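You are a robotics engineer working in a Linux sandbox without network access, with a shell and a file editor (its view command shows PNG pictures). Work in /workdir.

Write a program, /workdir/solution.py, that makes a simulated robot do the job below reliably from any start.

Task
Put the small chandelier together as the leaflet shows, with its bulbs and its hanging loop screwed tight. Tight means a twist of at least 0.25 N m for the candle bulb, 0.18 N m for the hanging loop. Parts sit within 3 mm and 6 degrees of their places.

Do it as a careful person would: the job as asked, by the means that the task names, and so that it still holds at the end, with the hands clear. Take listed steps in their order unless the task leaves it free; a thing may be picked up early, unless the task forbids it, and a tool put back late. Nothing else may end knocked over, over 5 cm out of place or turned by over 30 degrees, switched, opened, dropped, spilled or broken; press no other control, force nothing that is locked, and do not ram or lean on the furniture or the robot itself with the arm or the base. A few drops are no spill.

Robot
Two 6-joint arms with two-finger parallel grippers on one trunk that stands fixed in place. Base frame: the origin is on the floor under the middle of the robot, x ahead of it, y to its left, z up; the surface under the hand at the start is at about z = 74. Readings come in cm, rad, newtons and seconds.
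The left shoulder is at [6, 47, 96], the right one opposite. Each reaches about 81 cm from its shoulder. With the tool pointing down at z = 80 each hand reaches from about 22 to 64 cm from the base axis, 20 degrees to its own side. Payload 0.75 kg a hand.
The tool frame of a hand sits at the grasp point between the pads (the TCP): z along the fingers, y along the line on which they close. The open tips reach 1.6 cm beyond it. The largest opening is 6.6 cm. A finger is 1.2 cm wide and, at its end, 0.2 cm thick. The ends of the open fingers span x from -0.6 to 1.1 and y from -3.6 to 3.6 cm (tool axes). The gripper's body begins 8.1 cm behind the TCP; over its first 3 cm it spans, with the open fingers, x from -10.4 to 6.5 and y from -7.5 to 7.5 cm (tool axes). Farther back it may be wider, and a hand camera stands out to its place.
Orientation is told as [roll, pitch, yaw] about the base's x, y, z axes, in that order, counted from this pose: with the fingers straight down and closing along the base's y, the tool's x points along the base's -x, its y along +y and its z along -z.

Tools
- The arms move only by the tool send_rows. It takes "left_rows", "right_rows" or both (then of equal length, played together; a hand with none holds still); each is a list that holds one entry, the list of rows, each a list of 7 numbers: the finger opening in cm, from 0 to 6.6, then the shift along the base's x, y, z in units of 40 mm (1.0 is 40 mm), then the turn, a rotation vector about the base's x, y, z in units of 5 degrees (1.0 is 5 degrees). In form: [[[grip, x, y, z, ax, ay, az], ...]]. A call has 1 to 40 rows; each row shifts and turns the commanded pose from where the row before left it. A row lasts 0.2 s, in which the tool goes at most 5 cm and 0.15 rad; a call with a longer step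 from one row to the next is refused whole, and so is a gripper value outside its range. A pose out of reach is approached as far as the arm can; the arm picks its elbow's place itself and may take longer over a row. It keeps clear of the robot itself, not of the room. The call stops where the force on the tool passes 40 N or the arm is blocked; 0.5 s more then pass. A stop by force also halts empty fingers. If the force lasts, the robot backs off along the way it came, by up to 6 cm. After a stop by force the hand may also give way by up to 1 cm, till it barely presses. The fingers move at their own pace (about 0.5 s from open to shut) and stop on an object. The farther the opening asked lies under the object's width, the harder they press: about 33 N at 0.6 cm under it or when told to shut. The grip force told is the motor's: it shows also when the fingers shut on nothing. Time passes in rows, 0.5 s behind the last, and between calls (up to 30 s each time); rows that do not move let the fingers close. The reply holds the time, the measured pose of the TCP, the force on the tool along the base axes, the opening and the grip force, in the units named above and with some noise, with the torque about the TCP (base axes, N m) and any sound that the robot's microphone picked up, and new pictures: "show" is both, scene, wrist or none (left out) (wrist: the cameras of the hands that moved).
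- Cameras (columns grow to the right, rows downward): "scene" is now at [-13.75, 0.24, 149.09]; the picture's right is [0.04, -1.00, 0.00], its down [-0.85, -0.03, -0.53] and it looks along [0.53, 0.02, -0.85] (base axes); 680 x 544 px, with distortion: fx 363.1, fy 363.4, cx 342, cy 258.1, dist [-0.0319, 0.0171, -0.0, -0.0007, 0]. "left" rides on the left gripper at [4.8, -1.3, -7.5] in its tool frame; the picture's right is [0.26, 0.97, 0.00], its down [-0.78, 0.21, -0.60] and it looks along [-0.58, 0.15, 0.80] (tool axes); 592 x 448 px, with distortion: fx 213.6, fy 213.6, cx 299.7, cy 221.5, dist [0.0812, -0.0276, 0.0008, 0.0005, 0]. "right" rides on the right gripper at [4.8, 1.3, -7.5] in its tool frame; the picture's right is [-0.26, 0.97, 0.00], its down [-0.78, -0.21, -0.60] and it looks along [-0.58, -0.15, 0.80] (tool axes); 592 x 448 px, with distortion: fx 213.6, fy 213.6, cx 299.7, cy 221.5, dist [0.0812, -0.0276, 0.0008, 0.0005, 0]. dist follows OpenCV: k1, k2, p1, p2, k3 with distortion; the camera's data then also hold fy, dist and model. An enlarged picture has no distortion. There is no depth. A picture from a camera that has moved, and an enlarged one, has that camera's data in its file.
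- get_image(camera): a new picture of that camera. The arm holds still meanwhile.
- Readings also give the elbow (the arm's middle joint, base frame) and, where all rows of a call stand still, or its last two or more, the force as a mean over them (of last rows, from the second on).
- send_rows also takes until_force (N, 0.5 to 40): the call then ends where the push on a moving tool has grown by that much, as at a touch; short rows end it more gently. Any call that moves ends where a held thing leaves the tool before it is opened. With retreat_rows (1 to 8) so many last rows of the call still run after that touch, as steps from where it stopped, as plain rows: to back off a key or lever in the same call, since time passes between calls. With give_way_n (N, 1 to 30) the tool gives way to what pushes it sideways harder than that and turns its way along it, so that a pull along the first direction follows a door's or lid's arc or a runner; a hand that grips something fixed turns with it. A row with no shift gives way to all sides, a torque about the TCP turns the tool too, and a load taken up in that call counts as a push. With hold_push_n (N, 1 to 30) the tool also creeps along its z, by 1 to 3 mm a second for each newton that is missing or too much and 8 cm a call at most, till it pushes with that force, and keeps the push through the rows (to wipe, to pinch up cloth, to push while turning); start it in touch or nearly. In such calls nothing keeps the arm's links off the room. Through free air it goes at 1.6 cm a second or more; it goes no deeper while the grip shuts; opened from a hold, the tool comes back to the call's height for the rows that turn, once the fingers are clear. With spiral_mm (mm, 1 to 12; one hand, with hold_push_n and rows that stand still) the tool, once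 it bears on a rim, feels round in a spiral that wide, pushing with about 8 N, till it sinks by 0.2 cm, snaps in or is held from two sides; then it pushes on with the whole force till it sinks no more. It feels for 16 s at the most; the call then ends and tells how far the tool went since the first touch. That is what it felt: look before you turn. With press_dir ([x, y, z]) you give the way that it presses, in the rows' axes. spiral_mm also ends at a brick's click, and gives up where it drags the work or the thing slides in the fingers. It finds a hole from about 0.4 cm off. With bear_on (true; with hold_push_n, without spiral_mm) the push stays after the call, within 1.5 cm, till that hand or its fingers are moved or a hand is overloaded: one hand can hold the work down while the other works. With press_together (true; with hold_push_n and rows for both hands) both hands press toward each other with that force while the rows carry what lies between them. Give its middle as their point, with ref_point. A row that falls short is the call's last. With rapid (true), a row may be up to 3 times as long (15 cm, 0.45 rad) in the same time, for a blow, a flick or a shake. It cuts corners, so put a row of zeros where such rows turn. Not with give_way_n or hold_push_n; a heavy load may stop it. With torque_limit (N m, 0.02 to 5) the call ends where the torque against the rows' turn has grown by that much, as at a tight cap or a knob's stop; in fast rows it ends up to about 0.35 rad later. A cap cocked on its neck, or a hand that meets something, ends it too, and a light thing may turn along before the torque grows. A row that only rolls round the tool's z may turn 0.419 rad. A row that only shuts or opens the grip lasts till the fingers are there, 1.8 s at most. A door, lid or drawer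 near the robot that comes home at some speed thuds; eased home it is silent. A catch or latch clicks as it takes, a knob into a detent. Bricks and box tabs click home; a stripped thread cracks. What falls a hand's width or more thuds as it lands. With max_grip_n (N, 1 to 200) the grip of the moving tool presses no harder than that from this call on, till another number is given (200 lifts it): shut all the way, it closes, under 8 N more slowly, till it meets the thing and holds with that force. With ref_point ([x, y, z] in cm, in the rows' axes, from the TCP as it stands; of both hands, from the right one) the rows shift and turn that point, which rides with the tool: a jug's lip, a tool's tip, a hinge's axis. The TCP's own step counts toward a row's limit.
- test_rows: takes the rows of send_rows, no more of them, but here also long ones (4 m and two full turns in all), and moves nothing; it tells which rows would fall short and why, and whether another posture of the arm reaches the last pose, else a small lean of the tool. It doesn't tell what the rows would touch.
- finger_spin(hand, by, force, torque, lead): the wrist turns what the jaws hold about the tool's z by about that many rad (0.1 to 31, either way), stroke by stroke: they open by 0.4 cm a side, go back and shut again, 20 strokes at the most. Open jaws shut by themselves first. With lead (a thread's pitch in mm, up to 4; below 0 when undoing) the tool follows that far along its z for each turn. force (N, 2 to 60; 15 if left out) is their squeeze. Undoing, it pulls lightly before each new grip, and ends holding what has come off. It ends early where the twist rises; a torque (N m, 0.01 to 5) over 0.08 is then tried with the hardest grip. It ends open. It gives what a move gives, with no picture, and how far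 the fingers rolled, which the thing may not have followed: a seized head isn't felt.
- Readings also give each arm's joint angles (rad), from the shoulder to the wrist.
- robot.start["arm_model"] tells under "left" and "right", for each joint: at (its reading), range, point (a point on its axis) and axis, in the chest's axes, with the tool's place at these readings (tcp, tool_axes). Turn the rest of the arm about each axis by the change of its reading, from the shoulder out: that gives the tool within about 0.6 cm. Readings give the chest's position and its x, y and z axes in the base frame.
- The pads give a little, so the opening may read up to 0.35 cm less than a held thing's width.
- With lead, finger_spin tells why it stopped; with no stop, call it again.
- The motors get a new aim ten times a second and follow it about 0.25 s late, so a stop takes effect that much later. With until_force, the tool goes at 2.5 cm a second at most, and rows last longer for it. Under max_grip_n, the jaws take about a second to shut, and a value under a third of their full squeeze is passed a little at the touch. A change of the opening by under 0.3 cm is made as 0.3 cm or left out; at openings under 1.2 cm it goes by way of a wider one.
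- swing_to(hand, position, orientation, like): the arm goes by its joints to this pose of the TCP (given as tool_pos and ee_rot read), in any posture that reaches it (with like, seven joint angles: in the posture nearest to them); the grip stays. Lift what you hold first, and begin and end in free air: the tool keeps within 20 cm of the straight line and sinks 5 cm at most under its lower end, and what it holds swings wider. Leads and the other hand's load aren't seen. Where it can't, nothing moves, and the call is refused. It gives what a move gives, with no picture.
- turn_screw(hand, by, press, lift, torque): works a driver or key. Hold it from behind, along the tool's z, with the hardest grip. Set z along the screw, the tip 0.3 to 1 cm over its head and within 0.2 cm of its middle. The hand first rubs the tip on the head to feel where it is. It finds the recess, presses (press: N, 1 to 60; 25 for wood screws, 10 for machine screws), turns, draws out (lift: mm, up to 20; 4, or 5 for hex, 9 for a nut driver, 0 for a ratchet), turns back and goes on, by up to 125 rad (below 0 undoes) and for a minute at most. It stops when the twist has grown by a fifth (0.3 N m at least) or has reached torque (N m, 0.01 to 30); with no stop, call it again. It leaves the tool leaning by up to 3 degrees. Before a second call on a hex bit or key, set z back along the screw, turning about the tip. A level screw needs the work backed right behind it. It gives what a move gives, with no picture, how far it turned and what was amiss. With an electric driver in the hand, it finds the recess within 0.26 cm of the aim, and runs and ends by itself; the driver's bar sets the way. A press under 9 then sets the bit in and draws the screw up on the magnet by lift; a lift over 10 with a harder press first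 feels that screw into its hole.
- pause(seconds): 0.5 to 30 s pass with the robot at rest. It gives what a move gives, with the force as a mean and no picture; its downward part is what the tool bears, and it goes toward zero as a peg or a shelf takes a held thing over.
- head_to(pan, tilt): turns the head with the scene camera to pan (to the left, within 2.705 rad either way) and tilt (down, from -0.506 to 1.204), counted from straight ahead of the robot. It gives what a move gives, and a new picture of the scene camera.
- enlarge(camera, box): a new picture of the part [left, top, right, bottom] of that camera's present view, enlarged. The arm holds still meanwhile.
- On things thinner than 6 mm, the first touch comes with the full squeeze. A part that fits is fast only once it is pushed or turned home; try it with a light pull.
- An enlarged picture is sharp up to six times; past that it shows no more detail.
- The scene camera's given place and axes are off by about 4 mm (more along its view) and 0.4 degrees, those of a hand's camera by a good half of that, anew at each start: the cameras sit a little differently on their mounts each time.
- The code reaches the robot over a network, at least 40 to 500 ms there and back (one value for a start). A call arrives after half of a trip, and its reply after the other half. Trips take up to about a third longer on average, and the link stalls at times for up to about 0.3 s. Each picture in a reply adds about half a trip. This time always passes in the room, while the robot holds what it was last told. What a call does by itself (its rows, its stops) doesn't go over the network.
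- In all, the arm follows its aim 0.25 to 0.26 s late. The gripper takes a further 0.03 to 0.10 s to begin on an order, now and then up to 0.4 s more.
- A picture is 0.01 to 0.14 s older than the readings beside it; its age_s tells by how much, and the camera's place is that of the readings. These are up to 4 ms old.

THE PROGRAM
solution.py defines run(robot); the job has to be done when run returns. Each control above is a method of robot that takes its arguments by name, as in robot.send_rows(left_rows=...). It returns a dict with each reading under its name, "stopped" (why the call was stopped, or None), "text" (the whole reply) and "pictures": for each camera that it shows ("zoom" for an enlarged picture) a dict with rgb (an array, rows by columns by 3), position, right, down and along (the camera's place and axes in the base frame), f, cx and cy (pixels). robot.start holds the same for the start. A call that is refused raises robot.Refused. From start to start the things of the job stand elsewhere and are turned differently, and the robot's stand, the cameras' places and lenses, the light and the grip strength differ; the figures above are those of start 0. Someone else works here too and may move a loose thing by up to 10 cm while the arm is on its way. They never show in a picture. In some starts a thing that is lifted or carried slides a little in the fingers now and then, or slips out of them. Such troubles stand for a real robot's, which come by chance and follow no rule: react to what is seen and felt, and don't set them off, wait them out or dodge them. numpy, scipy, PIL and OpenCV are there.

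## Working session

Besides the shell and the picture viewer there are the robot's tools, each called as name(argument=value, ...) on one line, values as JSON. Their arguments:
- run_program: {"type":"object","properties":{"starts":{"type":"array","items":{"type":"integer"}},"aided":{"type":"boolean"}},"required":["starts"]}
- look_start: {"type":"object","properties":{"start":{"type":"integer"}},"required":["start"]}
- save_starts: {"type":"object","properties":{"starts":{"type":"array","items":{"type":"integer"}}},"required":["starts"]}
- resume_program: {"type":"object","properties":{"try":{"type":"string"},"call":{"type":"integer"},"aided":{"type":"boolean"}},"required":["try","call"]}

Start 0 reads:
time_s: 0.0
left_tool_pos: [40.21, 25.1, 103.42]
left_ee_rot: [0.01, 0.014, -0.004]
left_ft_force: [-0.2, -0.1, -0.5]
left_wrist_torque: [-0.06, 0.0, 0.01]
left_grip_width: 6.6
left_grip_force: 0.1
left_joint angles: [0.569, 0.171, 0.0, 1.44, 0.0, 1.55, 0.565]
left_elbow: [15.19, 41.08, 124.59]
right_tool_pos: [33.19, -11.64, 99.37]
right_ee_rot: [-0.012, 0.012, 0.003]
right_ft_force: [0.3, -0.2, 0.8]
right_wrist_torque: [-0.01, -0.01, 0.0]
right_grip_width: 6.6
right_grip_force: 0.2
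right_joint angles: [0.915, 0.321, 0.0, 1.36, 0.002, 1.48, 0.909]
right_elbow: [15.21, -35.0, 122.6]
chest position: [-0.01, 0.0, 96.01]
chest axes: [[1.0, 0.0, 0.0], [0.0, 1.0, 0.0], [0.0, 0.0, 1.0]]
head pan, tilt: [0.035, 1.012]
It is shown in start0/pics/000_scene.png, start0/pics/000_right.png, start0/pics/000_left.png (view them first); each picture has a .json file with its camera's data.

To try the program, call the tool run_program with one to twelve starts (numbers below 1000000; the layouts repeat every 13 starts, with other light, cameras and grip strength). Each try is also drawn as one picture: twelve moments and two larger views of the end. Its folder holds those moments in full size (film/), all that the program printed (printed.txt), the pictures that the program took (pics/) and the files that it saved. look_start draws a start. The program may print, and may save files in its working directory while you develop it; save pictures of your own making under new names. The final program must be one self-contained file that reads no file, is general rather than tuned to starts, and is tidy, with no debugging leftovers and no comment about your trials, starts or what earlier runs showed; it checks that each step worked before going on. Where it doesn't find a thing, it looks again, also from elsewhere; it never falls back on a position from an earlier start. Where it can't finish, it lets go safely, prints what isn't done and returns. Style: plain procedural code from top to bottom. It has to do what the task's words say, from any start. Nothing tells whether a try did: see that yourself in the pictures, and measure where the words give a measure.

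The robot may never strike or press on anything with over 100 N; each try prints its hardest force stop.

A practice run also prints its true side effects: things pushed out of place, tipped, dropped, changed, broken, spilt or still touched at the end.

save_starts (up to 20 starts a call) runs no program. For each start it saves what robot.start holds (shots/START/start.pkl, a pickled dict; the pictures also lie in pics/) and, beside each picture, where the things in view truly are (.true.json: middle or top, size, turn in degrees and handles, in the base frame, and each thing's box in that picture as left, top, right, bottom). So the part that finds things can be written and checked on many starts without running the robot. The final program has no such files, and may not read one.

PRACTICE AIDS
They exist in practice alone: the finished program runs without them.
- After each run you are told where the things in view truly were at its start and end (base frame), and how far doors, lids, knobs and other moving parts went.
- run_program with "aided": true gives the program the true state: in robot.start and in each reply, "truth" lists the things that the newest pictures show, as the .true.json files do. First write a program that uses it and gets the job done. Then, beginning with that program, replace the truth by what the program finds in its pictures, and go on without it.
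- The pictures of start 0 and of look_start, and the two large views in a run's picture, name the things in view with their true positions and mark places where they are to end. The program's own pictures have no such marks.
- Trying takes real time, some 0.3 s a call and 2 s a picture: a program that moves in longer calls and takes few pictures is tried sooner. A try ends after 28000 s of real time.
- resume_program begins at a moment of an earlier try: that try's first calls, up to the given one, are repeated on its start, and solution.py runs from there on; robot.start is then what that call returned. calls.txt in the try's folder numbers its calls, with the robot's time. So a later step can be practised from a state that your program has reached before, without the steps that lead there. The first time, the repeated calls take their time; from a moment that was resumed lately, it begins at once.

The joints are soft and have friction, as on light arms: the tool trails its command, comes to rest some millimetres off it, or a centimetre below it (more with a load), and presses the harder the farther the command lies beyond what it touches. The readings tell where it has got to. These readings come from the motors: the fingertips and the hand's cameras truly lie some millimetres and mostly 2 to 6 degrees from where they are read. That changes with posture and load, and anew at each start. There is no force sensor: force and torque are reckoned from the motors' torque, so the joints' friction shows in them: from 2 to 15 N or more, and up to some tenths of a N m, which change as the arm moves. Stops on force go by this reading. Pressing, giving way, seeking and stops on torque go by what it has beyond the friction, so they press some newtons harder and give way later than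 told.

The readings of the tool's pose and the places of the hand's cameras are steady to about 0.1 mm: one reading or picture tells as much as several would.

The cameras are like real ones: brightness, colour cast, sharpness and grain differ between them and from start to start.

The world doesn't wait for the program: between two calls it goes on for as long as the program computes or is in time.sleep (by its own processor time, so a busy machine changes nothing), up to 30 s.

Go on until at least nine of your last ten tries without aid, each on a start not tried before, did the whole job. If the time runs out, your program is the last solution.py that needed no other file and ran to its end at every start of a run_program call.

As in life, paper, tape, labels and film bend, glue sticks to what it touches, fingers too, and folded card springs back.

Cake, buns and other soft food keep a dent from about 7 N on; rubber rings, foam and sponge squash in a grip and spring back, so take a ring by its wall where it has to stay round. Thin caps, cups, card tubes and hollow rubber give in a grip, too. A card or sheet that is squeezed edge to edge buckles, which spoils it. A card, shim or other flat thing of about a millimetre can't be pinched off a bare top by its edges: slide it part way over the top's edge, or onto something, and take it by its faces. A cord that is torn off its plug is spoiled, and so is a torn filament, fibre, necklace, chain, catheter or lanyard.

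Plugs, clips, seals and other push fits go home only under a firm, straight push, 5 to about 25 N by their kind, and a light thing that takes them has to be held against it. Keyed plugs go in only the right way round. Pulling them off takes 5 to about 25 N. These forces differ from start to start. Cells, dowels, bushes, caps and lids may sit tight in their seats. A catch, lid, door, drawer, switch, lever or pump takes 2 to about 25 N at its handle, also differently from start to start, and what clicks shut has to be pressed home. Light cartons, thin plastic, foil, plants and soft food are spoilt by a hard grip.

```bash
cd /workdir && ls -laR . | head -50 && cat start0/pics/*.json; nproc; python3 -c "import cv2, scipy, numpy; print(cv2.__version__, scipy.__version__, numpy.__version__)"; python3 --version
```

```text
.:
total 16
drwxr-xr-x  4 agent agent 4096 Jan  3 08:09 .
drwxr-xr-x 22 root  root  4096 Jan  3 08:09 ..
drwxr-xr-x  2 agent agent 4096 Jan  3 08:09 pics
drwxr-xr-x  3 agent agent 4096 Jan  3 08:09 start0

./pics:
total 8
drwxr-xr-x 2 agent agent 4096 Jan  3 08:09 .
drwxr-xr-x 4 agent agent 4096 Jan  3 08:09 ..

./start0:
total 12
drwxr-xr-x 3 agent agent 4096 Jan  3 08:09 .
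drwxr-xr-x 4 agent agent 4096 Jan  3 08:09 ..
drwxr-xr-x 2 agent agent 4096 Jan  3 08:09 pics

./start0/pics:
total 1300
drwxr-xr-x 2 agent agent   4096 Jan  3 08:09 .
drwxr-xr-x 3 agent agent   4096 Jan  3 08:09 ..
-rw-r--r-- 1 agent agent    273 Jan  1  1970 000_left.json
-rw-r--r-- 1 agent agent 402736 Jan  1  1970 000_left.png
-rw-r--r-- 1 agent agent    274 Jan  1  1970 000_right.json
-rw-r--r-- 1 agent agent 343843 Jan  1  1970 000_right.png
-rw-r--r-- 1 agent agent    271 Jan  1  1970 000_scene.json
-rw-r--r-- 1 agent agent 560784 Jan  1  1970 000_scene.png
{"position": [35.54, 23.86, 110.87], "right": [-0.2531, 0.9674, 0.0134], "down": [0.7845, 0.1971, 0.588], "along": [0.5661, 0.1593, -0.8087], "f": 213.6, "cx": 299.7, "cy": 221.5, "fy": 213.6, "dist": [0.0812, -0.0276, 0.0008, 0.0005, 0], "model": "radial", "age_s": 0.026}{"position": [28.55, -10.34, 106.86], "right": [0.2525, 0.9675, -0.0144], "down": [0.7834, -0.1957, 0.59], "along": [0.568, -0.1603, -0.8072], "f": 213.6, "cx": 299.7, "cy": 221.5, "fy": 213.6, "dist": [0.0812, -0.0276, 0.0008, 0.0005, 0], "model": "radial", "age_s": 0.034}{"position": [-13.75, 0.24, 149.09], "right": [0.035, -0.9994, 0.0], "down": [-0.8473, -0.0296, -0.5303], "along": [0.5299, 0.0185, -0.8478], "f": 363.1, "cx": 342.0, "cy": 258.1, "fy": 363.4, "dist": [-0.0319, 0.0171, -0.0, -0.0007, 0], "model": "radial", "age_s": 0.04}2
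4.12.0 1.16.1 2.3.5
Python 3.13.15
```

View /workdir/start0/pics/000_scene.png

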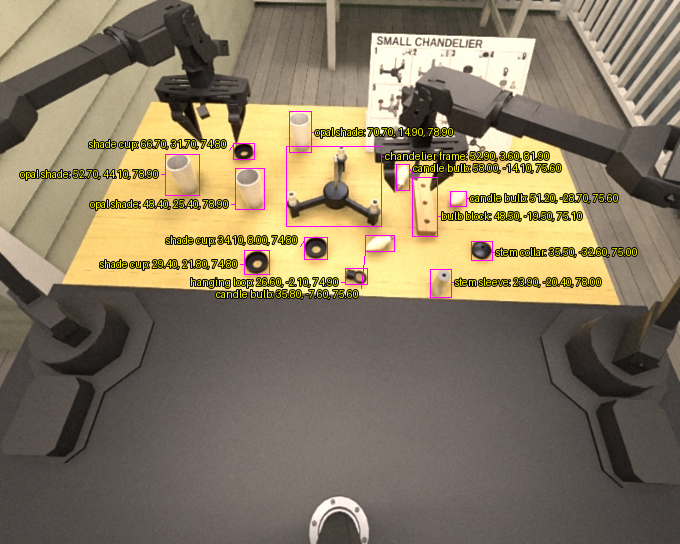

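View /workdir/start0/pics/000_right.png

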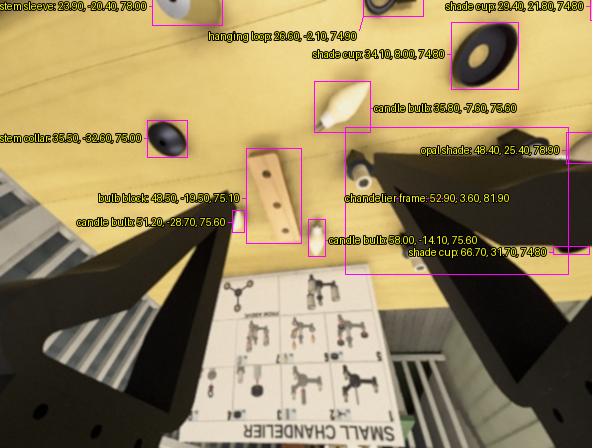

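View /workdir/start0/pics/000_left.png

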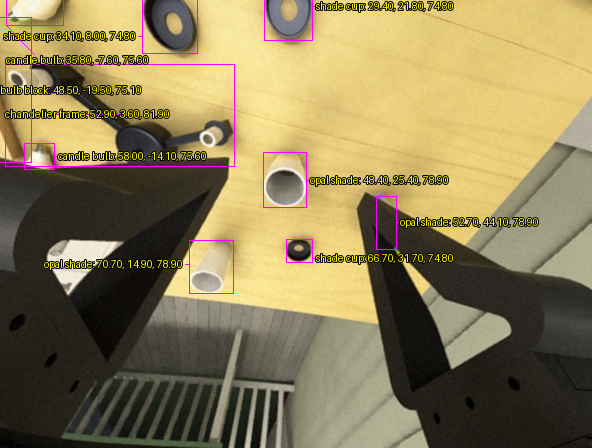

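save_starts(starts=[0,1,2,3,4,5,6,7,8,9,10,11,12])

```text
shots/0: start.pkl, pics/000_scene.true.json, pics/000_right.true.json, pics/000_left.true.json
shots/1: start.pkl, pics/000_scene.true.json, pics/000_right.true.json, pics/000_left.true.json
shots/2: start.pkl, pics/000_scene.true.json, pics/000_right.true.json, pics/000_left.true.json
shots/3: start.pkl, pics/000_scene.true.json, pics/000_right.true.json, pics/000_left.true.json
shots/4: start.pkl, pics/000_scene.true.json, pics/000_right.true.json, pics/000_left.true.json
shots/5: start.pkl, pics/000_scene.true.json, pics/000_right.true.json, pics/000_left.true.json
shots/6: start.pkl, pics/000_scene.true.json, pics/000_right.true.json, pics/000_left.true.json
shots/7: start.pkl, pics/000_scene.true.json, pics/000_right.true.json, pics/000_left.true.json
shots/8: start.pkl, pics/000_scene.true.json, pics/000_right.true.json, pics/000_left.true.json
shots/9: start.pkl, pics/000_scene.true.json, pics/000_right.true.json, pics/000_left.true.json
shots/10: start.pkl, pics/000_scene.true.json, pics/000_right.true.json, pics/000_left.true.json
shots/11: start.pkl, pics/000_scene.true.json, pics/000_right.true.json, pics/000_left.true.json
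shots/12: start.pkl, pics/000_scene.true.json, pics/000_right.true.json, pics/000_left.true.json
```

look_start(start=1)

```text
time_s: 0.0
left_tool_pos: [37.76, 31.08, 102.69]
left_ee_rot: [0.009, 0.012, -0.002]
left_ft_force: [0.1, -0.2, 1.0]
left_wrist_torque: [-0.01, 0.03, -0.03]
left_grip_width: 6.6
left_grip_force: 0.0
left_joint angles: [0.466, 0.002, 0.0, 1.681, -0.002, 1.475, 0.463]
left_elbow: [11.39, 44.29, 126.02]
right_tool_pos: [27.98, -6.83, 104.83]
right_ee_rot: [-0.015, 0.009, 0.005]
right_ft_force: [0.3, 0.1, 0.7]
right_wrist_torque: [0.05, 0.01, 0.02]
right_grip_width: 6.6
right_grip_force: 0.1
right_joint angles: [1.07, 0.367, 0.0, 1.108, 0.0, 1.686, 1.065]
right_elbow: [13.81, -32.7, 121.9]
chest position: [-0.01, 0.01, 96.0]
chest axes: [[1.0, -0.0002, 0.0], [0.0002, 1.0, 0.0], [0.0, 0.0, 1.0]]
head pan, tilt: [0.244, 0.787]
pictures: runs/002_start1/pics/000_scene.png, runs/002_start1/pics/000_right.png, runs/002_start1/pics/000_left.png
```

```bash
cd /workdir && cat shots/0/pics/000_scene.true.json; echo; python3 -c "
import pickle
d=pickle.load(open('shots/0/start.pkl','rb'))
for k,v in d.items():
    if k=='pictures':
        for c,p in v.items(): print(c,{a:(b if a!='rgb' else b.shape) for a,b in p.items()})
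    else: print(k,repr(v))
"; pip list 2>/dev/null; free -g; which gcc g++ cc
```

```text
{"time_s": 0.0, "things": [{"name": "chandelier frame", "centre": [52.9, 3.6, 81.9], "size": [23.8, 21.1, 15.8], "yaw": -94.0, "tilt": 0, "foot_top_z": [74.0, 89.8], "box": [286, 146, 381, 226]}, {"name": "shade cup", "centre": [29.4, 21.8, 74.8], "size": [5.6, 5.6, 1.7], "yaw": -3.0, "tilt": 0, "foot_top_z": [74.0, 75.7], "box": [244, 250, 269, 274]}, {"name": "opal shade", "centre": [70.7, 14.9, 78.9], "size": [6.0, 6.0, 9.8], "yaw": 119.0, "tilt": 0, "foot_top_z": [74.0, 83.8], "box": [289, 111, 311, 152]}, {"name": "shade cup", "centre": [34.1, 8.0, 74.8], "size": [5.6, 5.6, 1.7], "yaw": -136.0, "tilt": 0, "foot_top_z": [74.0, 75.7], "box": [304, 237, 327, 259]}, {"name": "opal shade", "centre": [48.4, 25.4, 78.9], "size": [6.0, 6.0, 9.8], "yaw": 138.0, "tilt": 0, "foot_top_z": [74.0, 83.8], "box": [235, 168, 264, 209]}, {"name": "shade cup", "centre": [66.7, 31.7, 74.8], "size": [5.6, 5.6, 1.7], "yaw": 109.0, "tilt": 0, "foot_top_z": [74.0, 75.7], "box": [233, 143, 254, 159]}, {"name": "opal shade", "centre": [52.7, 44.1, 78.9], "size": [6.0, 6.0, 9.8], "yaw": 80.0, "tilt": 0, "foot_top_z": [74.0, 83.8], "box": [165, 154, 199, 195]}, {"name": "stem sleeve", "centre": [23.9, -20.4, 78.0], "size": [2.8, 2.8, 8.0], "yaw": -145.0, "tilt": 0, "foot_top_z": [74.0, 82.0], "box": [430, 269, 451, 297]}, {"name": "stem collar", "centre": [35.5, -32.6, 75.0], "size": [4.8, 4.8, 2.0], "yaw": -40.0, "tilt": 0, "foot_top_z": [74.0, 76.0], "box": [471, 241, 492, 260]}, {"name": "candle bulb", "centre": [58.0, -14.1, 75.6], "size": [3.3, 3.3, 8.0], "yaw": -162.0, "tilt": 74, "foot_top_z": [72.7, 78.5], "box": [396, 164, 409, 190]}, {"name": "candle bulb", "centre": [35.8, -7.6, 75.6], "size":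 [3.3, 3.3, 8.0], "yaw": -158.0, "tilt": 91, "foot_top_z": [73.7, 77.6], "box": [365, 235, 394, 251]}, {"name": "candle bulb", "centre": [51.2, -28.7, 75.6], "size": [3.3, 3.3, 8.0], "yaw": -69.0, "tilt": 74, "foot_top_z": [72.7, 78.5], "box": [450, 191, 466, 206]}, {"name": "hanging loop", "centre": [26.6, -2.1, 74.9], "size": [3.7, 2.4, 5.2], "yaw": -6.0, "tilt": 106, "foot_top_z": [73.1, 76.8], "box": [345, 268, 367, 284]}, {"name": "bulb block", "centre": [48.5, -19.5, 75.1], "size": [18.0, 4.8, 2.2], "yaw": 0.0, "tilt": 0, "foot_top_z": [74.0, 76.2], "box": [412, 177, 437, 236]}]}
stopped None
text 'time_s: 0.0\nleft_tool_pos: [40.21, 25.1, 103.42]\nleft_ee_rot: [0.01, 0.014, -0.004]\nleft_ft_force: [-0.2, -0.1, -0.5]\nleft_wrist_torque: [-0.06, 0.0, 0.01]\nleft_grip_width: 6.6\nleft_grip_force: 0.1\nleft_joint angles: [0.569, 0.171, 0.0, 1.44, 0.0, 1.55, 0.565]\nleft_elbow: [15.19, 41.08, 124.59]\nright_tool_pos: [33.19, -11.64, 99.37]\nright_ee_rot: [-0.012, 0.012, 0.003]\nright_ft_force: [0.3, -0.2, 0.8]\nright_wrist_torque: [-0.01, -0.01, 0.0]\nright_grip_width: 6.6\nright_grip_force: 0.2\nright_joint angles: [0.915, 0.321, 0.0, 1.36, 0.002, 1.48, 0.909]\nright_elbow: [15.21, -35.0, 122.6]\nchest position: [-0.01, 0.0, 96.01]\nchest axes: [[1.0, 0.0, 0.0], [0.0, 1.0, 0.0], [0.0, 0.0, 1.0]]\nhead pan, tilt: [0.035, 1.012]'
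time_s 0.0
left_tool_pos [40.21, 25.1, 103.42]
left_ee_rot [0.01, 0.014, -0.004]
left_ft_force [-0.2, -0.1, -0.5]
left_wrist_torque [-0.06, 0.0, 0.01]
left_grip_width 6.6
left_grip_force 0.1
left_joint angles [0.569, 0.171, 0.0, 1.44, 0.0, 1.55, 0.565]
left_elbow [15.19, 41.08, 124.59]
right_tool_pos [33.19, -11.64, 99.37]
right_ee_rot [-0.012, 0.012, 0.003]
right_ft_force [0.3, -0.2, 0.8]
right_wrist_torque [-0.01, -0.01, 0.0]
right_grip_width 6.6
right_grip_force 0.2
right_joint angles [0.915, 0.321, 0.0, 1.36, 0.002, 1.48, 0.909]
right_elbow [15.21, -35.0, 122.6]
chest position [-0.01, 0.0, 96.01]
chest axes [[1.0, 0.0, 0.0], [0.0, 1.0, 0.0], [0.0, 0.0, 1.0]]
head pan, tilt [0.035, 1.012]
scene {'position': array([-13.75,   0.24, 149.09]), 'right': array([ 0.035 , -0.9994,  0.    ]), 'down': array([-0.8473, -0.0296, -0.5303]), 'along': array([ 0.5299,  0.0185, -0.8478]), 'f': 363.1, 'cx': 342.0, 'cy': 258.1, 'fy': 363.4, 'dist': array([-0.0319,  0.0171, -0.    , -0.0007,  0.    ]), 'model': 'radial', 'age_s': 0.04, 'rgb': (544, 680, 3)}
right {'position': array([ 28.55, -10.34, 106.86]), 'right': array([ 0.2525,  0.9675, -0.0144]), 'down': array([ 0.7834, -0.1957,  0.59  ]), 'along': array([ 0.568 , -0.1603, -0.8072]), 'f': 213.6, 'cx': 299.7, 'cy': 221.5, 'fy': 213.6, 'dist': array([ 0.0812, -0.0276,  0.0008,  0.0005,  0.    ]), 'model': 'radial', 'age_s': 0.034, 'rgb': (448, 592, 3)}
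left {'position': array([ 35.54,  23.86, 110.87]), 'right': array([-0.2531,  0.9674,  0.0134]), 'down': array([0.7845, 0.1971, 0.588 ]), 'along': array([ 0.5661,  0.1593, -0.8087]), 'f': 213.6, 'cx': 299.7, 'cy': 221.5, 'fy': 213.6, 'dist': array([ 0.0812, -0.0276,  0.0008,  0.0005,  0.    ]), 'model': 'radial', 'age_s': 0.026, 'rgb': (448, 592, 3)}
arm_model {'left': {'at': [0.5695, 0.17052, 0.0, 1.4392, -0.00052, 1.54915, 0.56584], 'range': [[-3.05433, 3.05433], [-1.81514, 1.22173], [0.0, 0.0], [0.03491, 3.10669], [-3.05433, 3.05433], [-1.8326, 2.19911], [-3.05433, 3.05433]], 'point': [[6.0, 47.0, -4.8], [6.0, 47.0, 0.0], [6.0, 47.0, 0.0], [15.23, 41.09, 28.55], [32.06, 30.31, 27.78], [40.47, 24.92, 27.39], [40.32, 25.03, 16.92]], 'axis': [[0.0, 0.0, -1.0], [0.5393, 0.8421, 0.0], [0.0, 0.0, 0.0], [0.5393, 0.8421, 0.0], [-0.8415, 0.5389, 0.0389], [0.5393, 0.8421, 0.0005], [0.0142, -0.0097, 0.9999]], 'slides': [False, False, False, False, False, False, False], 'tcp': [40.2, 25.12, 7.42], 'tool_axes': [[-0.9999, 0.0029, 0.0135], [0.003, 0.9999, 0.0097], [-0.0134, 0.0097, -0.9999]]}, 'right': {'at': [0.91385, 0.32044, 0.0, 1.35874, 0.00209, 1.47952, 0.90949], 'range': [[-3.05433, 3.05433], [-1.81514, 1.22173], [0.0, 0.0], [0.03491, 3.10669], [-3.05433, 3.05433], [-1.8326, 2.19911], [-3.05433, 3.05433]], 'point': [[6.0, -47.0, -4.81], [6.0, -47.0, 0.0], [6.0, -47.0, 0.0], [15.22, -35.04, 26.6], [27.36, -19.3, 24.43], [33.43, -11.42, 23.35], [33.31, -11.55, 12.88]], 'axis': [[0.0, 0.0, 1.0], [-0.7919, 0.6107, 0.0], [0.0, 0.0, 0.0], [-0.7919, 0.6107, 0.0], [0.6071, 0.7872, -0.1082], [-0.7917, 0.6109, 0.0021], [-0.0121, -0.0123, -0.9999]], 'slides': [False, False, False, False, False, False, False], 'tcp': [33.2, -11.67, 3.38], 'tool_axes': [[-0.9999, -0.0034, 0.0114], [-0.0035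, 0.9999, -0.0122], [-0.0113, -0.0123, -0.9999]]}}
               total        used        free      shared  buff/cache   available
Mem:               3           0           3           0           0           3
Swap:              0           0           0which: no gcc in (/usr/local/sbin:/usr/local/bin:/usr/sbin:/usr/bin:/sbin:/bin)
which: no g++ in (/usr/local/sbin:/usr/local/bin:/usr/sbin:/usr/bin:/sbin:/bin)
which: no cc in (/usr/local/sbin:/usr/local/bin:/usr/sbin:/usr/bin:/sbin:/bin)
```

View /workdir/runs/002_start1/pics/000_scene.png

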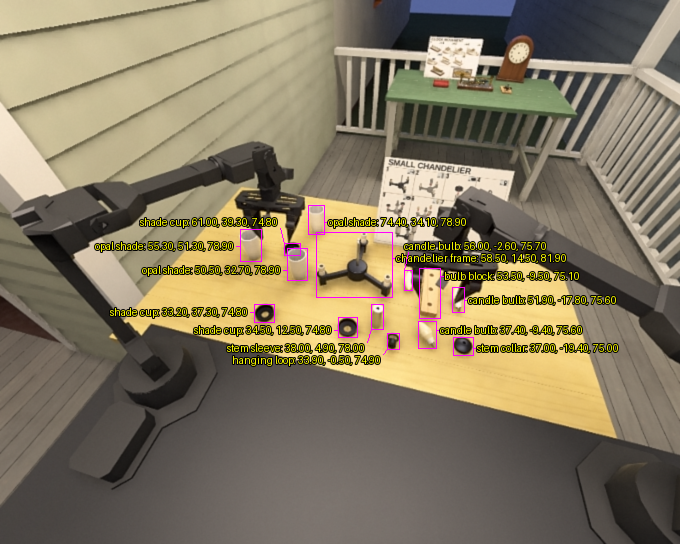

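```bash
cd /workdir && python3 -c "
import json,pickle,numpy as np
from PIL import Image
ims=[]
for s in range(13):
    d=pickle.load(open(f'shots/{s}/start.pkl','rb'))
    print('---',s,d['left_tool_pos'],d['right_tool_pos'],d['head pan, tilt'],d['chest position'],d['pictures']['scene']['position'],d['pictures']['scene']['f'],d['pictures']['left']['f'],d['pictures']['scene']['rgb'].shape,d['pictures']['left']['rgb'].shape)
    t=json.load(open(f'shots/{s}/pics/000_scene.true.json'))
    for x in sorted(t['things'],key=lambda x:x['name']): print('  ',x['name'],x.get('centre'),x.get('size'),x.get('yaw'),x.get('tilt'))
    ims.append(d['pictures']['scene']['rgb'])
ims+= [ims[0]*0]*3
Image.fromarray(np.vstack([np.hstack(ims[i*3:i*3+3]) for i in range(2)])).save('m1.png')
Image.fromarray(np.vstack([np.hstack(ims[i*3:i*3+3]) for i in range(2,5)])).save('m2.png')
"
cat > solution.py <<'E'
import numpy as np
def run(robot):
    s=robot.start
    robot.swing_to(hand='right',position=[30,-48,105],orientation=[0,0,0])
    robot.swing_to(hand='left',position=[30,55,105],orientation=[0,0,0])
    r=robot.head_to(pan=0,tilt=0.8)
    print(r['text'])
    for b in ([340,110,510,260],[350,120,440,195],[420,120,510,195],[350,180,440,255],[420,180,510,255],[260,220,380,320],[380,250,480,340],[160,190,280,310],[220,310,340,400],[320,310,480,410]):
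        r=robot.enlarge(camera='scene',box=b)
        print(r['text'], {k:(v if k!='rgb' else v.shape) for k,v in r['pictures']['zoom'].items()})
E
```

```text
--- 0 [40.21, 25.1, 103.42] [33.19, -11.64, 99.37] [0.035, 1.012] [-0.01, 0.0, 96.01] [-13.75   0.24 149.09] 363.1 213.6 (544, 680, 3) (448, 592, 3)
   bulb block [48.5, -19.5, 75.1] [18.0, 4.8, 2.2] 0.0 0
   candle bulb [58.0, -14.1, 75.6] [3.3, 3.3, 8.0] -162.0 74
   candle bulb [35.8, -7.6, 75.6] [3.3, 3.3, 8.0] -158.0 91
   candle bulb [51.2, -28.7, 75.6] [3.3, 3.3, 8.0] -69.0 74
   chandelier frame [52.9, 3.6, 81.9] [23.8, 21.1, 15.8] -94.0 0
   hanging loop [26.6, -2.1, 74.9] [3.7, 2.4, 5.2] -6.0 106
   opal shade [70.7, 14.9, 78.9] [6.0, 6.0, 9.8] 119.0 0
   opal shade [48.4, 25.4, 78.9] [6.0, 6.0, 9.8] 138.0 0
   opal shade [52.7, 44.1, 78.9] [6.0, 6.0, 9.8] 80.0 0
   shade cup [29.4, 21.8, 74.8] [5.6, 5.6, 1.7] -3.0 0
   shade cup [34.1, 8.0, 74.8] [5.6, 5.6, 1.7] -136.0 0
   shade cup [66.7, 31.7, 74.8] [5.6, 5.6, 1.7] 109.0 0
   stem collar [35.5, -32.6, 75.0] [4.8, 4.8, 2.0] -40.0 0
   stem sleeve [23.9, -20.4, 78.0] [2.8, 2.8, 8.0] -145.0 0
--- 1 [37.76, 31.08, 102.69] [27.98, -6.83, 104.83] [0.244, 0.787] [-0.01, 0.01, 96.0] [-12.73   1.98 150.8 ] 311.3 213.6 (544, 680, 3) (448, 592, 3)
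   bulb block [53.5, -9.5, 75.1] [18.0, 4.8, 2.2] 0.0 0
   candle bulb [51.9, -17.8, 75.6] [3.3, 3.3, 8.0] -141.0 74
   candle bulb [56.0, -2.6, 75.7] [3.3, 3.3, 8.0] -93.0 91
   candle bulb [37.4, -9.4, 75.6] [3.3, 3.3, 8.0] -169.0 74
   chandelier frame [58.5, 14.5, 81.9] [23.8, 21.1, 15.8] -88.0 0
   hanging loop [33.9, -0.5, 74.9] [3.7, 2.4, 5.2] 88.0 106
   opal shade [50.5, 32.7, 78.9] [6.0, 6.0, 9.8] -178.0 0
   opal shade [55.3, 51.3, 78.9] [6.0, 6.0, 9.8] -86.0 0
   opal shade [74.4, 34.1, 78.9] [6.0, 6.0, 9.8] -87.0 0
   shade cup [34.5, 12.5, 74.8] [5.6, 5.6, 1.7] 85.0 0
   shade cup [33.2, 37.3, 74.8] [5.6, 5.6, 1.7] 33.0 0
   shade cup [61.0, 39.3, 74.8] [5.6, 5.6, 1.7] 56.0 0
   stem collar [37.0, -19.4, 75.0] [4.8, 4.8, 2.0] 20.0 0
   stem sleeve [38.0, 4.9, 78.0] [2.8, 2.8, 8.0] -155.0 0
--- 2 [30.06, 18.56, 107.59] [34.22, -8.13, 101.99] [-0.07, 0.866] [-0.01, 0.01, 96.0] [-12.89  -0.55 150.17] 285.2 213.6 (544, 680, 3) (448, 592, 3)
   bulb block [48.5, -19.5, 75.1] [18.0, 4.8, 2.2] 0.0 0
   candle bulb [33.0, -19.1, 75.6] [3.3, 3.3, 8.0] 84.0 74
   candle bulb [62.8, -5.4, 75.6] [3.3, 3.3, 8.0] 95.0 74
   candle bulb [53.9, -28.6, 75.6] [3.3, 3.3, 8.0] 58.0 74
   chandelier frame [39.4, 3.0, 81.9] [23.8, 21.1, 15.8] -127.0 0
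   hanging loop [39.7, -35.9, 74.9] [3.7, 2.4, 5.2] -175.0 106
   opal shade [74.3, 39.4, 78.9] [6.0, 6.0, 9.8] 126.0 0
   opal shade [56.2, 33.9, 78.9] [6.0, 6.0, 9.8] 32.0 0
   opal shade [36.8, 42.3, 78.9] [6.0, 6.0, 9.8] -3.0 0
   shade cup [61.3, 21.5, 74.8] [5.6, 5.6, 1.7] 87.0 0
   shade cup [43.4, 29.1, 74.8] [5.6, 5.6, 1.7] 63.0 0
   shade cup [62.9, 9.6, 74.8] [5.6, 5.6, 1.7] -96.0 0
   stem collar [56.4, -40.1, 75.0] [4.8, 4.8, 2.0] 103.0 0
   stem sleeve [37.9, -27.1, 78.0] [2.8, 2.8, 8.0] -2.0 0
--- 3 [37.96, 17.17, 97.03] [32.99, -12.38, 99.1] [0.028, 0.867] [-0.01, 0.0, 96.0] [-12.89   0.22 150.15] 307.1 213.6 (544, 680, 3) (448, 592, 3)
   bulb block [53.5, -19.5, 75.1] [18.0, 4.8, 2.2] 0.0 0
   candle bulb [43.3, -7.4, 75.6] [3.3, 3.3, 8.0] 111.0 74
   candle bulb [40.2, 9.5, 75.6] [3.3, 3.3, 8.0] 42.0 74
   candle bulb [38.3, -0.5, 75.6] [3.3, 3.3, 8.0] -116.0 74
   chandelier frame [58.4, -0.7, 81.9] [23.8, 21.1, 15.8] -90.0 0
   hanging loop [34.9, -12.1, 74.9] [3.7, 2.4, 5.2] -102.0 106
   opal shade [51.2, 21.0, 78.9] [6.0, 6.0, 9.8] 138.0 0
   opal shade [28.5, 19.1, 78.9] [6.0, 6.0, 9.8] 23.0 0
   opal shade [66.6, 30.1, 78.9] [6.0, 6.0, 9.8] -130.0 0
   shade cup [38.1, 17.5, 74.8] [5.6, 5.6, 1.7] -32.0 0
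   shade cup [66.5, 19.6, 74.8] [5.6, 5.6, 1.7] -104.0 0
   shade cup [51.8, 34.0, 74.8] [5.6, 5.6, 1.7] -172.0 0
   stem collar [57.3, -35.3, 75.0] [4.8, 4.8, 2.0] 107.0 0
   stem sleeve [47.6, -32.0, 78.0] [2.8, 2.8, 8.0] -59.0 0
--- 4 [35.63, 21.75, 103.28] [34.89, -4.19, 96.91] [0.133, 0.976] [0.0, -0.01, 96.01] [-13.58   0.96 149.36] 279.4 213.6 (544, 680, 3) (448, 592, 3)
   bulb block [48.5, -4.5, 75.1] [18.0, 4.8, 2.2] 0.0 0
   candle bulb [46.5, -27.3, 75.6] [3.3, 3.3, 8.0] -159.0 74
   candle bulb [32.1, -4.1, 75.6] [3.3, 3.3, 8.0] -4.0 74
   candle bulb [68.3, 23.5, 75.6] [3.3, 3.3, 8.0] 66.0 74
   chandelier frame [52.4, 18.8, 81.9] [23.8, 21.1, 15.8] -92.0 0
   hanging loop [59.4, -21.9, 74.9] [3.7, 2.4, 5.2] -95.0 106
   leaflet [76.9, -10.7, 87.3] [42.0, 19.3, 26.5] -86.0 0
   opal shade [33.9, 21.5, 78.9] [6.0, 6.0, 9.8] -1.0 0
   opal shade [58.3, 41.1, 78.9] [6.0, 6.0, 9.8] -134.0 0
   opal shade [73.9, 44.5, 78.9] [6.0, 6.0, 9.8] 94.0 0
   shade cup [43.9, 40.2, 74.8] [5.6, 5.6, 1.7] 75.0 0
   shade cup [28.3, 29.7, 74.8] [5.6, 5.6, 1.7] 161.0 0
   shade cup [59.2, 51.3, 74.8] [5.6, 5.6, 1.7] 11.0 0
   stem collar [52.3, -11.7, 75.0] [4.8, 4.8, 2.0] -158.0 0
   stem sleeve [34.8, 8.8, 78.0] [2.8, 2.8, 8.0] -24.0 0
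--- 5 [39.45, 28.69, 99.35] [34.36, -7.53, 97.05] [0.026, 0.991] [-0.02, -0.01, 95.99] [-13.62   0.19 149.23] 295.1 213.6 (544, 680, 3) (448, 592, 3)
   bulb block [53.5, -9.5, 75.1] [18.0, 4.8, 2.2] 0.0 0
   candle bulb [39.9, -23.2, 75.6] [3.3, 3.3, 8.0] -35.0 74
   candle bulb [63.2, -29.3, 75.7] [3.3, 3.3, 8.0] 150.0 91
   candle bulb [59.0, 3.9, 75.6] [3.3, 3.3, 8.0] 24.0 74
   chandelier frame [36.4, 13.6, 81.9] [23.8, 21.1, 15.8] 151.0 0
   hanging loop [35.9, -8.8, 74.9] [3.7, 2.4, 5.2] -43.0 106
   opal shade [46.0, 50.9, 78.9] [6.0, 6.0, 9.8] -145.0 0
   opal shade [59.8, 47.2, 78.9] [6.0, 6.0, 9.8] -97.0 0
   opal shade [57.3, 37.8, 78.9] [6.0, 6.0, 9.8] -8.0 0
   shade cup [46.4, 35.6, 74.8] [5.6, 5.6, 1.7] -32.0 0
   shade cup [71.7, 28.9, 74.8] [5.6, 5.6, 1.7] 99.0 0
   shade cup [66.2, 19.3, 74.8] [5.6, 5.6, 1.7] -44.0 0
   stem collar [57.7, -16.4, 75.0] [4.8, 4.8, 2.0] -97.0 0
   stem sleeve [32.8, -17.1, 78.0] [2.8, 2.8, 8.0] -25.0 0
--- 6 [35.65, 21.68, 104.0] [34.02, -9.11, 100.91] [0.12, 0.998] [-0.01, -0.0, 96.01] [-13.71   0.85 149.19] 371.8 213.6 (544, 680, 3) (448, 592, 3)
   bulb block [53.5, -19.5, 75.1] [18.0, 4.8, 2.2] 0.0 0
   candle bulb [44.4, 19.3, 75.6] [3.3, 3.3, 8.0] 131.0 74
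   candle bulb [62.9, -33.7, 75.6] [3.3, 3.3, 8.0] -38.0 91
   candle bulb [25.9, -13.9, 75.6] [3.3, 3.3, 8.0] 169.0 74
   chandelier frame [59.9, 5.0, 81.9] [23.8, 21.1, 15.8] -88.0 0
   hanging loop [46.0, -36.9, 74.9] [3.7, 2.4, 5.2] -109.0 106
   opal shade [41.9, 34.8, 78.9] [6.0, 6.0, 9.8] 179.0 0
   opal shade [41.1, -5.9, 78.9] [6.0, 6.0, 9.8] 102.0 0
   opal shade [74.1, 41.2, 78.9] [6.0, 6.0, 9.8] 23.0 0
   shade cup [59.9, 29.8, 74.8] [5.6, 5.6, 1.7] -29.0 0
   shade cup [32.4, 15.2, 74.8] [5.6, 5.6, 1.7] 111.0 0
   shade cup [72.5, 24.8, 74.8] [5.6, 5.6, 1.7] 96.0 0
   stem collar [53.7, -28.4, 75.0] [4.8, 4.8, 2.0] 157.0 0
   stem sleeve [62.8, -41.6, 78.0] [2.8, 2.8, 8.0] -24.0 0
--- 7 [38.27, 29.78, 100.95] [34.58, -6.3, 99.6] [0.251, 0.941] [0.01, 0.01, 96.02] [-13.53   1.84 149.6 ] 284.1 213.6 (544, 680, 3) (448, 592, 3)
   bulb block [48.5, -4.5, 75.1] [18.0, 4.8, 2.2] 0.0 0
   candle bulb [37.7, -27.0, 75.6] [3.3, 3.3, 8.0] 6.0 74
   candle bulb [35.6, -4.0, 75.6] [3.3, 3.3, 8.0] 76.0 74
   candle bulb [56.3, -14.5, 75.7] [3.3, 3.3, 8.0] -40.0 91
   chandelier frame [38.2, 19.2, 81.9] [23.8, 21.1, 15.8] -88.0 0
   hanging loop [48.1, -19.3, 74.9] [3.7, 2.4, 5.2] 93.0 106
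   leaflet [71.6, -15.1, 87.3] [42.0, 19.3, 26.5] -90.0 0
   opal shade [57.9, 24.3, 78.9] [6.0, 6.0, 9.8] 103.0 0
   opal shade [43.5, 37.5, 78.9] [6.0, 6.0, 9.8] -173.0 0
   opal shade [75.7, 43.4, 78.9] [6.0, 6.0, 9.8] -10.0 0
   shade cup [35.8, 50.6, 74.8] [5.6, 5.6, 1.7] -109.0 0
   shade cup [66.9, 24.3, 74.8] [5.6, 5.6, 1.7] -75.0 0
   shade cup [74.6, 34.3, 74.8] [5.6, 5.6, 1.7] -140.0 0
   stem collar [27.4, -7.0, 75.0] [4.8, 4.8, 2.0] -97.0 0
   stem sleeve [64.9, 17.0, 78.0] [2.8, 2.8, 8.0] 42.0 0
--- 8 [31.39, 72.88, 101.53] [27.08, -9.82, 107.94] [0.091, 0.857] [0.01, -0.01, 96.01] [-12.87   0.71 150.24] 375.8 213.6 (544, 680, 3) (448, 592, 3)
   bulb block [53.5, -19.5, 75.1] [18.0, 4.8, 2.2] 0.0 0
   candle bulb [30.3, -32.4, 75.6] [3.3, 3.3, 8.0] -53.0 74
   candle bulb [59.9, -34.9, 75.6] [3.3, 3.3, 8.0] 66.0 74
   candle bulb [70.3, 15.2, 75.6] [3.3, 3.3, 8.0] -45.0 74
   chandelier frame [49.6, 2.8, 81.9] [23.8, 21.1, 15.8] -168.0 0
   hanging loop [59.6, -27.1, 74.9] [3.7, 2.4, 5.2] -69.0 106
   opal shade [55.4, 31.6, 78.9] [6.0, 6.0, 9.8] 163.0 0
   opal shade [35.9, 40.6, 78.9] [6.0, 6.0, 9.8] -174.0 0
   opal shade [68.0, 39.6, 78.9] [6.0, 6.0, 9.8] 106.0 0
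   shade cup [45.4, 23.1, 74.8] [5.6, 5.6, 1.7] -106.0 0
   shade cup [57.0, 21.3, 74.8] [5.6, 5.6, 1.7] -100.0 0
   shade cup [66.8, 25.5, 74.8] [5.6, 5.6, 1.7] -137.0 0
   stem collar [48.2, -31.4, 75.0] [4.8, 4.8, 2.0] -102.0 0
   stem sleeve [34.5, -15.5, 78.0] [2.8, 2.8, 8.0] 87.0 0
--- 9 [38.11, 16.78, 97.04] [26.85, -10.55, 107.02] [0.03, 0.958] [-0.0, 0.0, 95.99] [-13.41   0.22 149.48] 286.6 213.6 (544, 680, 3) (448, 592, 3)
   bulb block [58.5, -14.5, 75.1] [18.0, 4.8, 2.2] 0.0 0
   candle bulb [47.6, -17.6, 75.6] [3.3, 3.3, 8.0] -112.0 74
   candle bulb [50.9, -24.0, 75.6] [3.3, 3.3, 8.0] 48.0 74
   candle bulb [42.8, -23.7, 75.6] [3.3, 3.3, 8.0] 177.0 91
   chandelier frame [63.1, 6.3, 81.9] [23.8, 21.1, 15.8] -91.0 0
   hanging loop [57.2, -25.0, 74.9] [3.7, 2.4, 5.2] 38.0 106
   opal shade [70.7, 25.6, 78.9] [6.0, 6.0, 9.8] -104.0 0
   opal shade [49.5, 50.1, 78.9] [6.0, 6.0, 9.8] 177.0 0
   opal shade [56.3, 33.7, 78.9] [6.0, 6.0, 9.8] -156.0 0
   shade cup [44.1, -5.5, 74.8] [5.6, 5.6, 1.7] -93.0 0
   shade cup [42.4, 23.2, 74.8] [5.6, 5.6, 1.7] -142.0 0
   shade cup [67.7, 34.8, 74.8] [5.6, 5.6, 1.7] 165.0 0
   stem collar [67.5, -28.1, 75.0] [4.8, 4.8, 2.0] 48.0 0
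   stem sleeve [71.6, -10.3, 78.0] [2.8, 2.8, 8.0] -126.0 0
--- 10 [33.6, 10.78, 101.37] [32.09, -14.74, 100.42] [-0.223, 0.749] [-0.0, 0.01, 95.99] [-12.53  -1.86 151.11] 377.7 213.6 (544, 680, 3) (448, 592, 3)
   bulb block [53.5, -29.5, 75.1] [18.0, 4.8, 2.2] 0.0 0
   candle bulb [50.2, -45.4, 75.6] [3.3, 3.3, 8.0] -62.0 74
   candle bulb [62.0, -37.8, 75.6] [3.3, 3.3, 8.0] 47.0 74
   candle bulb [36.3, -35.3, 75.6] [3.3, 3.3, 8.0] -144.0 74
   chandelier frame [56.5, -12.3, 81.9] [23.8, 21.1, 15.8] 4.0 0
   hanging loop [37.5, -1.5, 74.9] [3.7, 2.4, 5.2] 1.0 106
   opal shade [47.6, 25.5, 78.9] [6.0, 6.0, 9.8] 83.0 0
   opal shade [67.3, 11.7, 78.9] [6.0, 6.0, 9.8] 59.0 0
   opal shade [72.0, 29.8, 78.9] [6.0, 6.0, 9.8] -172.0 0
   shade cup [32.7, -9.2, 74.8] [5.6, 5.6, 1.7] -28.0 0
   shade cup [36.3, 10.8, 74.8] [5.6, 5.6, 1.7] 131.0 0
   shade cup [38.4, 22.0, 74.8] [5.6, 5.6, 1.7] 137.0 0
   stem collar [37.3, -24.0, 75.0] [4.8, 4.8, 2.0] 113.0 0
   stem sleeve [55.3, -35.7, 78.0] [2.8, 2.8, 8.0] -137.0 0
--- 11 [36.98, 19.34, 103.42] [33.63, -10.44, 100.38] [0.195, 0.958] [-0.01, 0.01, 96.01] [-13.55   1.42 149.47] 309.7 213.6 (544, 680, 3) (448, 592, 3)
   bulb block [53.5, -9.5, 75.1] [18.0, 4.8, 2.2] 0.0 0
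   candle bulb [40.3, -24.4, 75.7] [3.3, 3.3, 8.0] 143.0 91
   candle bulb [61.7, -19.0, 75.7] [3.3, 3.3, 8.0] 48.0 91
   candle bulb [51.2, -26.7, 75.6] [3.3, 3.3, 8.0] -28.0 74
   chandelier frame [50.7, 9.5, 81.9] [23.8, 21.1, 15.8] 11.0 0
   hanging loop [58.6, -30.1, 74.9] [3.7, 2.4, 5.2] 103.0 106
   opal shade [62.2, 43.8, 78.9] [6.0, 6.0, 9.8] -74.0 0
   opal shade [45.3, 50.8, 78.9] [6.0, 6.0, 9.8] -126.0 0
   opal shade [75.3, 38.1, 78.9] [6.0, 6.0, 9.8] 119.0 0
   shade cup [36.1, 31.3, 74.8] [5.6, 5.6, 1.7] 130.0 0
   shade cup [49.3, 31.1, 74.8] [5.6, 5.6, 1.7] 23.0 0
   shade cup [59.8, 28.0, 74.8] [5.6, 5.6, 1.7] -20.0 0
   stem collar [68.1, -30.4, 75.0] [4.8, 4.8, 2.0] -19.0 0
   stem sleeve [49.9, -16.4, 78.0] [2.8, 2.8, 8.0] -177.0 0
--- 12 [43.83, 35.67, 106.15] [28.79, -2.13, 104.37] [0.141, 0.815] [0.0, 0.01, 95.99] [-12.7    1.14 150.58] 378.5 213.6 (544, 680, 3) (448, 592, 3)
   bulb block [53.5, 0.5, 75.1] [18.0, 4.8, 2.2] 0.0 0
   candle bulb [48.1, -14.4, 75.6] [3.3, 3.3, 8.0] 1.0 74
   candle bulb [38.0, 9.8, 75.6] [3.3, 3.3, 8.0] -22.0 74
   candle bulb [32.6, 3.4, 75.6] [3.3, 3.3, 8.0] 140.0 74
   chandelier frame [55.6, 22.7, 81.9] [23.8, 21.1, 15.8] -86.0 0
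   hanging loop [50.9, -7.1, 74.9] [3.7, 2.4, 5.2] -68.0 106
   opal shade [44.7, 56.1, 78.9] [6.0, 6.0, 9.8] 72.0 0
   opal shade [44.0, 45.2, 78.9] [6.0, 6.0, 9.8] 145.0 0
   opal shade [74.2, 32.0, 78.9] [6.0, 6.0, 9.8] -164.0 0
   shade cup [53.8, 42.2, 74.8] [5.6, 5.6, 1.7] -106.0 0
   shade cup [33.7, 26.2, 74.8] [5.6, 5.6, 1.7] 62.0 0
   shade cup [69.9, 45.4, 74.8] [5.6, 5.6, 1.7] 107.0 0
   stem collar [57.9, -17.3, 75.0] [4.8, 4.8, 2.0] 148.0 0
   stem sleeve [73.4, 25.3, 78.0] [2.8, 2.8, 8.0] -177.0 0
```

run_program(starts=[0])

```text
start 0: the program ran to its end; ended at 8 s after 13 calls; force stops 0; side effects: none; picture: runs/003_start0/film.png
truly, at the start (base frame, cm): chandelier frame middle [52.9, 3.6, 81.9], turned -94.0 degrees; shade cup middle [29.4, 21.8, 74.8], turned -3.0 degrees; opal shade middle [70.7, 14.9, 78.9], turned 119.0 degrees; shade cup middle [34.1, 8.0, 74.8], turned -136.0 degrees; opal shade middle [48.4, 25.4, 78.9], turned 138.0 degrees; shade cup middle [66.7, 31.7, 74.8], turned 109.0 degrees; opal shade middle [52.7, 44.1, 78.9], turned 80.0 degrees; stem sleeve middle [23.9, -20.4, 78.0], turned -145.0 degrees; stem collar middle [35.5, -32.6, 75.0], turned -40.0 degrees; candle bulb middle [58.0, -14.1, 75.6], turned -162.0 degrees; candle bulb middle [35.8, -7.6, 75.6], turned -158.0 degrees; candle bulb middle [51.2, -28.7, 75.6], turned -69.0 degrees; hanging loop middle [26.6, -2.1, 74.9], turned -6.0 degrees; bulb block middle [48.5, -19.5, 75.1], turned 0.0 degrees
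truly, at the end (base frame, cm): chandelier frame middle [52.9, 3.6, 81.9], turned -94.0 degrees; shade cup middle [29.4, 21.8, 74.8], turned -3.0 degrees; opal shade middle [70.7, 14.9, 78.9], turned 119.0 degrees; shade cup middle [34.1, 8.0, 74.8], turned -136.0 degrees; opal shade middle [48.4, 25.4, 78.9], turned 138.0 degrees; shade cup middle [66.7, 31.7, 74.8], turned 109.0 degrees; opal shade middle [52.7, 44.1, 78.9], turned 80.0 degrees; stem sleeve middle [23.9, -20.4, 78.0], turned -145.0 degrees; stem collar middle [35.5, -32.6, 75.0], turned -40.0 degrees; candle bulb middle [58.0, -14.1, 75.6], turned -162.0 degrees; candle bulb middle [35.8, -7.6, 75.6], turned -158.0 degrees; candle bulb middle [51.2, -28.7, 75.6], turned -69.0 degrees; hanging loop middle [26.6, -2.1, 74.9], turned -6.0 degrees
 f, cx and cy of its own {'position': array([-1.255e+01,  1.000e-02,  1.507e+02]), 'right': array([ 0.0011, -1.    ,  0.    ]), 'down': array([-0.7175, -0.0008, -0.6966]), 'along': array([ 0.6966,  0.0008, -0.7175]), 'f': 2598.0, 'cx': -547.6, 'cy': 997.4, 'age_s': 0.016, 'rgb': (545, 680, 3)}
7.25 times; it has an f, cx and cy of its own {'position': array([-1.255e+01,  1.000e-02,  1.507e+02]), 'right': array([ 0.0011, -1.    ,  0.    ]), 'down': array([-0.7175, -0.0008, -0.6966]), 'along': array([ 0.6966,  0.0008, -0.7175]), 'f': 2630.8, 'cx': -45.6, 'cy': 567.6, 'age_s': 0.023, 'rgb': (545, 680, 3)}
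7.21 times; it has an f, cx and cy of its own {'position': array([-1.255e+01,  1.000e-02,  1.507e+02]), 'right': array([ 0.0011, -1.    ,  0.    ]), 'down': array([-0.7175, -0.0008, -0.6966]), 'along': array([ 0.6966,  0.0008, -0.7175]), 'f': 2618.8, 'cx': -552.8, 'cy': 567.6, 'age_s': 0.04, 'rgb': (545, 680, 3)}
5.45 times; it has an f, cx and cy of its own {'position': array([-1.255e+01,  1.000e-02,  1.507e+02]), 'right': array([ 0.0011, -1.    ,  0.    ]), 'down': array([-0.7175, -0.0008, -0.6966]), 'along': array([ 0.6966,  0.0008, -0.7175]), 'f': 1977.1, 'cx': 459.9, 'cy': 207.6, 'age_s': 0.04, 'rgb': (545, 680, 3)}
6.03 times; it has an f, cx and cy of its own {'position': array([-1.255e+01,  1.000e-02,  1.507e+02]), 'right': array([ 0.0011, -1.    ,  0.    ]), 'down': array([-0.7175, -0.0008, -0.6966]), 'along': array([ 0.6966,  0.0008, -0.7175]), 'f': 2189.8, 'cx': -193.7, 'cy': 48.7, 'age_s': 0.047, 'rgb': (545, 680, 3)}
4.52 times; it has an f, cx and cy of its own {'position': array([-1.255e+01,  1.000e-02,  1.507e+02]), 'right': array([ 0.0011, -1.    ,  0.    ]), 'down': array([-0.7175, -0.0008, -0.6966]), 'along': array([ 0.6966,  0.0008, -0.7175]), 'f': 1640.0, 'cx': 893.8, 'cy': 309.5, 'age_s': 0.018, 'rgb': (545, 680, 3)}
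5.63 times; it has an f, cx and cy of its own {'position': array([-1.255e+01,  1.000e-02,  1.507e+02]), 'right': array([ 0.0011, -1.    ,  0.    ]), 'down': array([-0.7175, -0.0008, -0.6966]), 'along': array([ 0.6966,  0.0008, -0.7175]), 'f': 2043.7, 'cx': 691.0, 'cy': -275.4, 'age_s': 0.035, 'rgb': (545, 680, 3)}
4.21 times; it has an f, cx and cy of its own {'position': array([-1.255e+01,  1.000e-02,  1.507e+02]), 'right': array([ 0.0011, -1.    ,  0.    ]), 'down': array([-0.7175, -0.0008, -0.6966]), 'along': array([ 0.6966,  0.0008, -0.7175]), 'f': 1530.1, 'cx': 92.8, 'cy': -159.6, 'age_s': 0.018, 'rgb': (545, 680, 3)}
```

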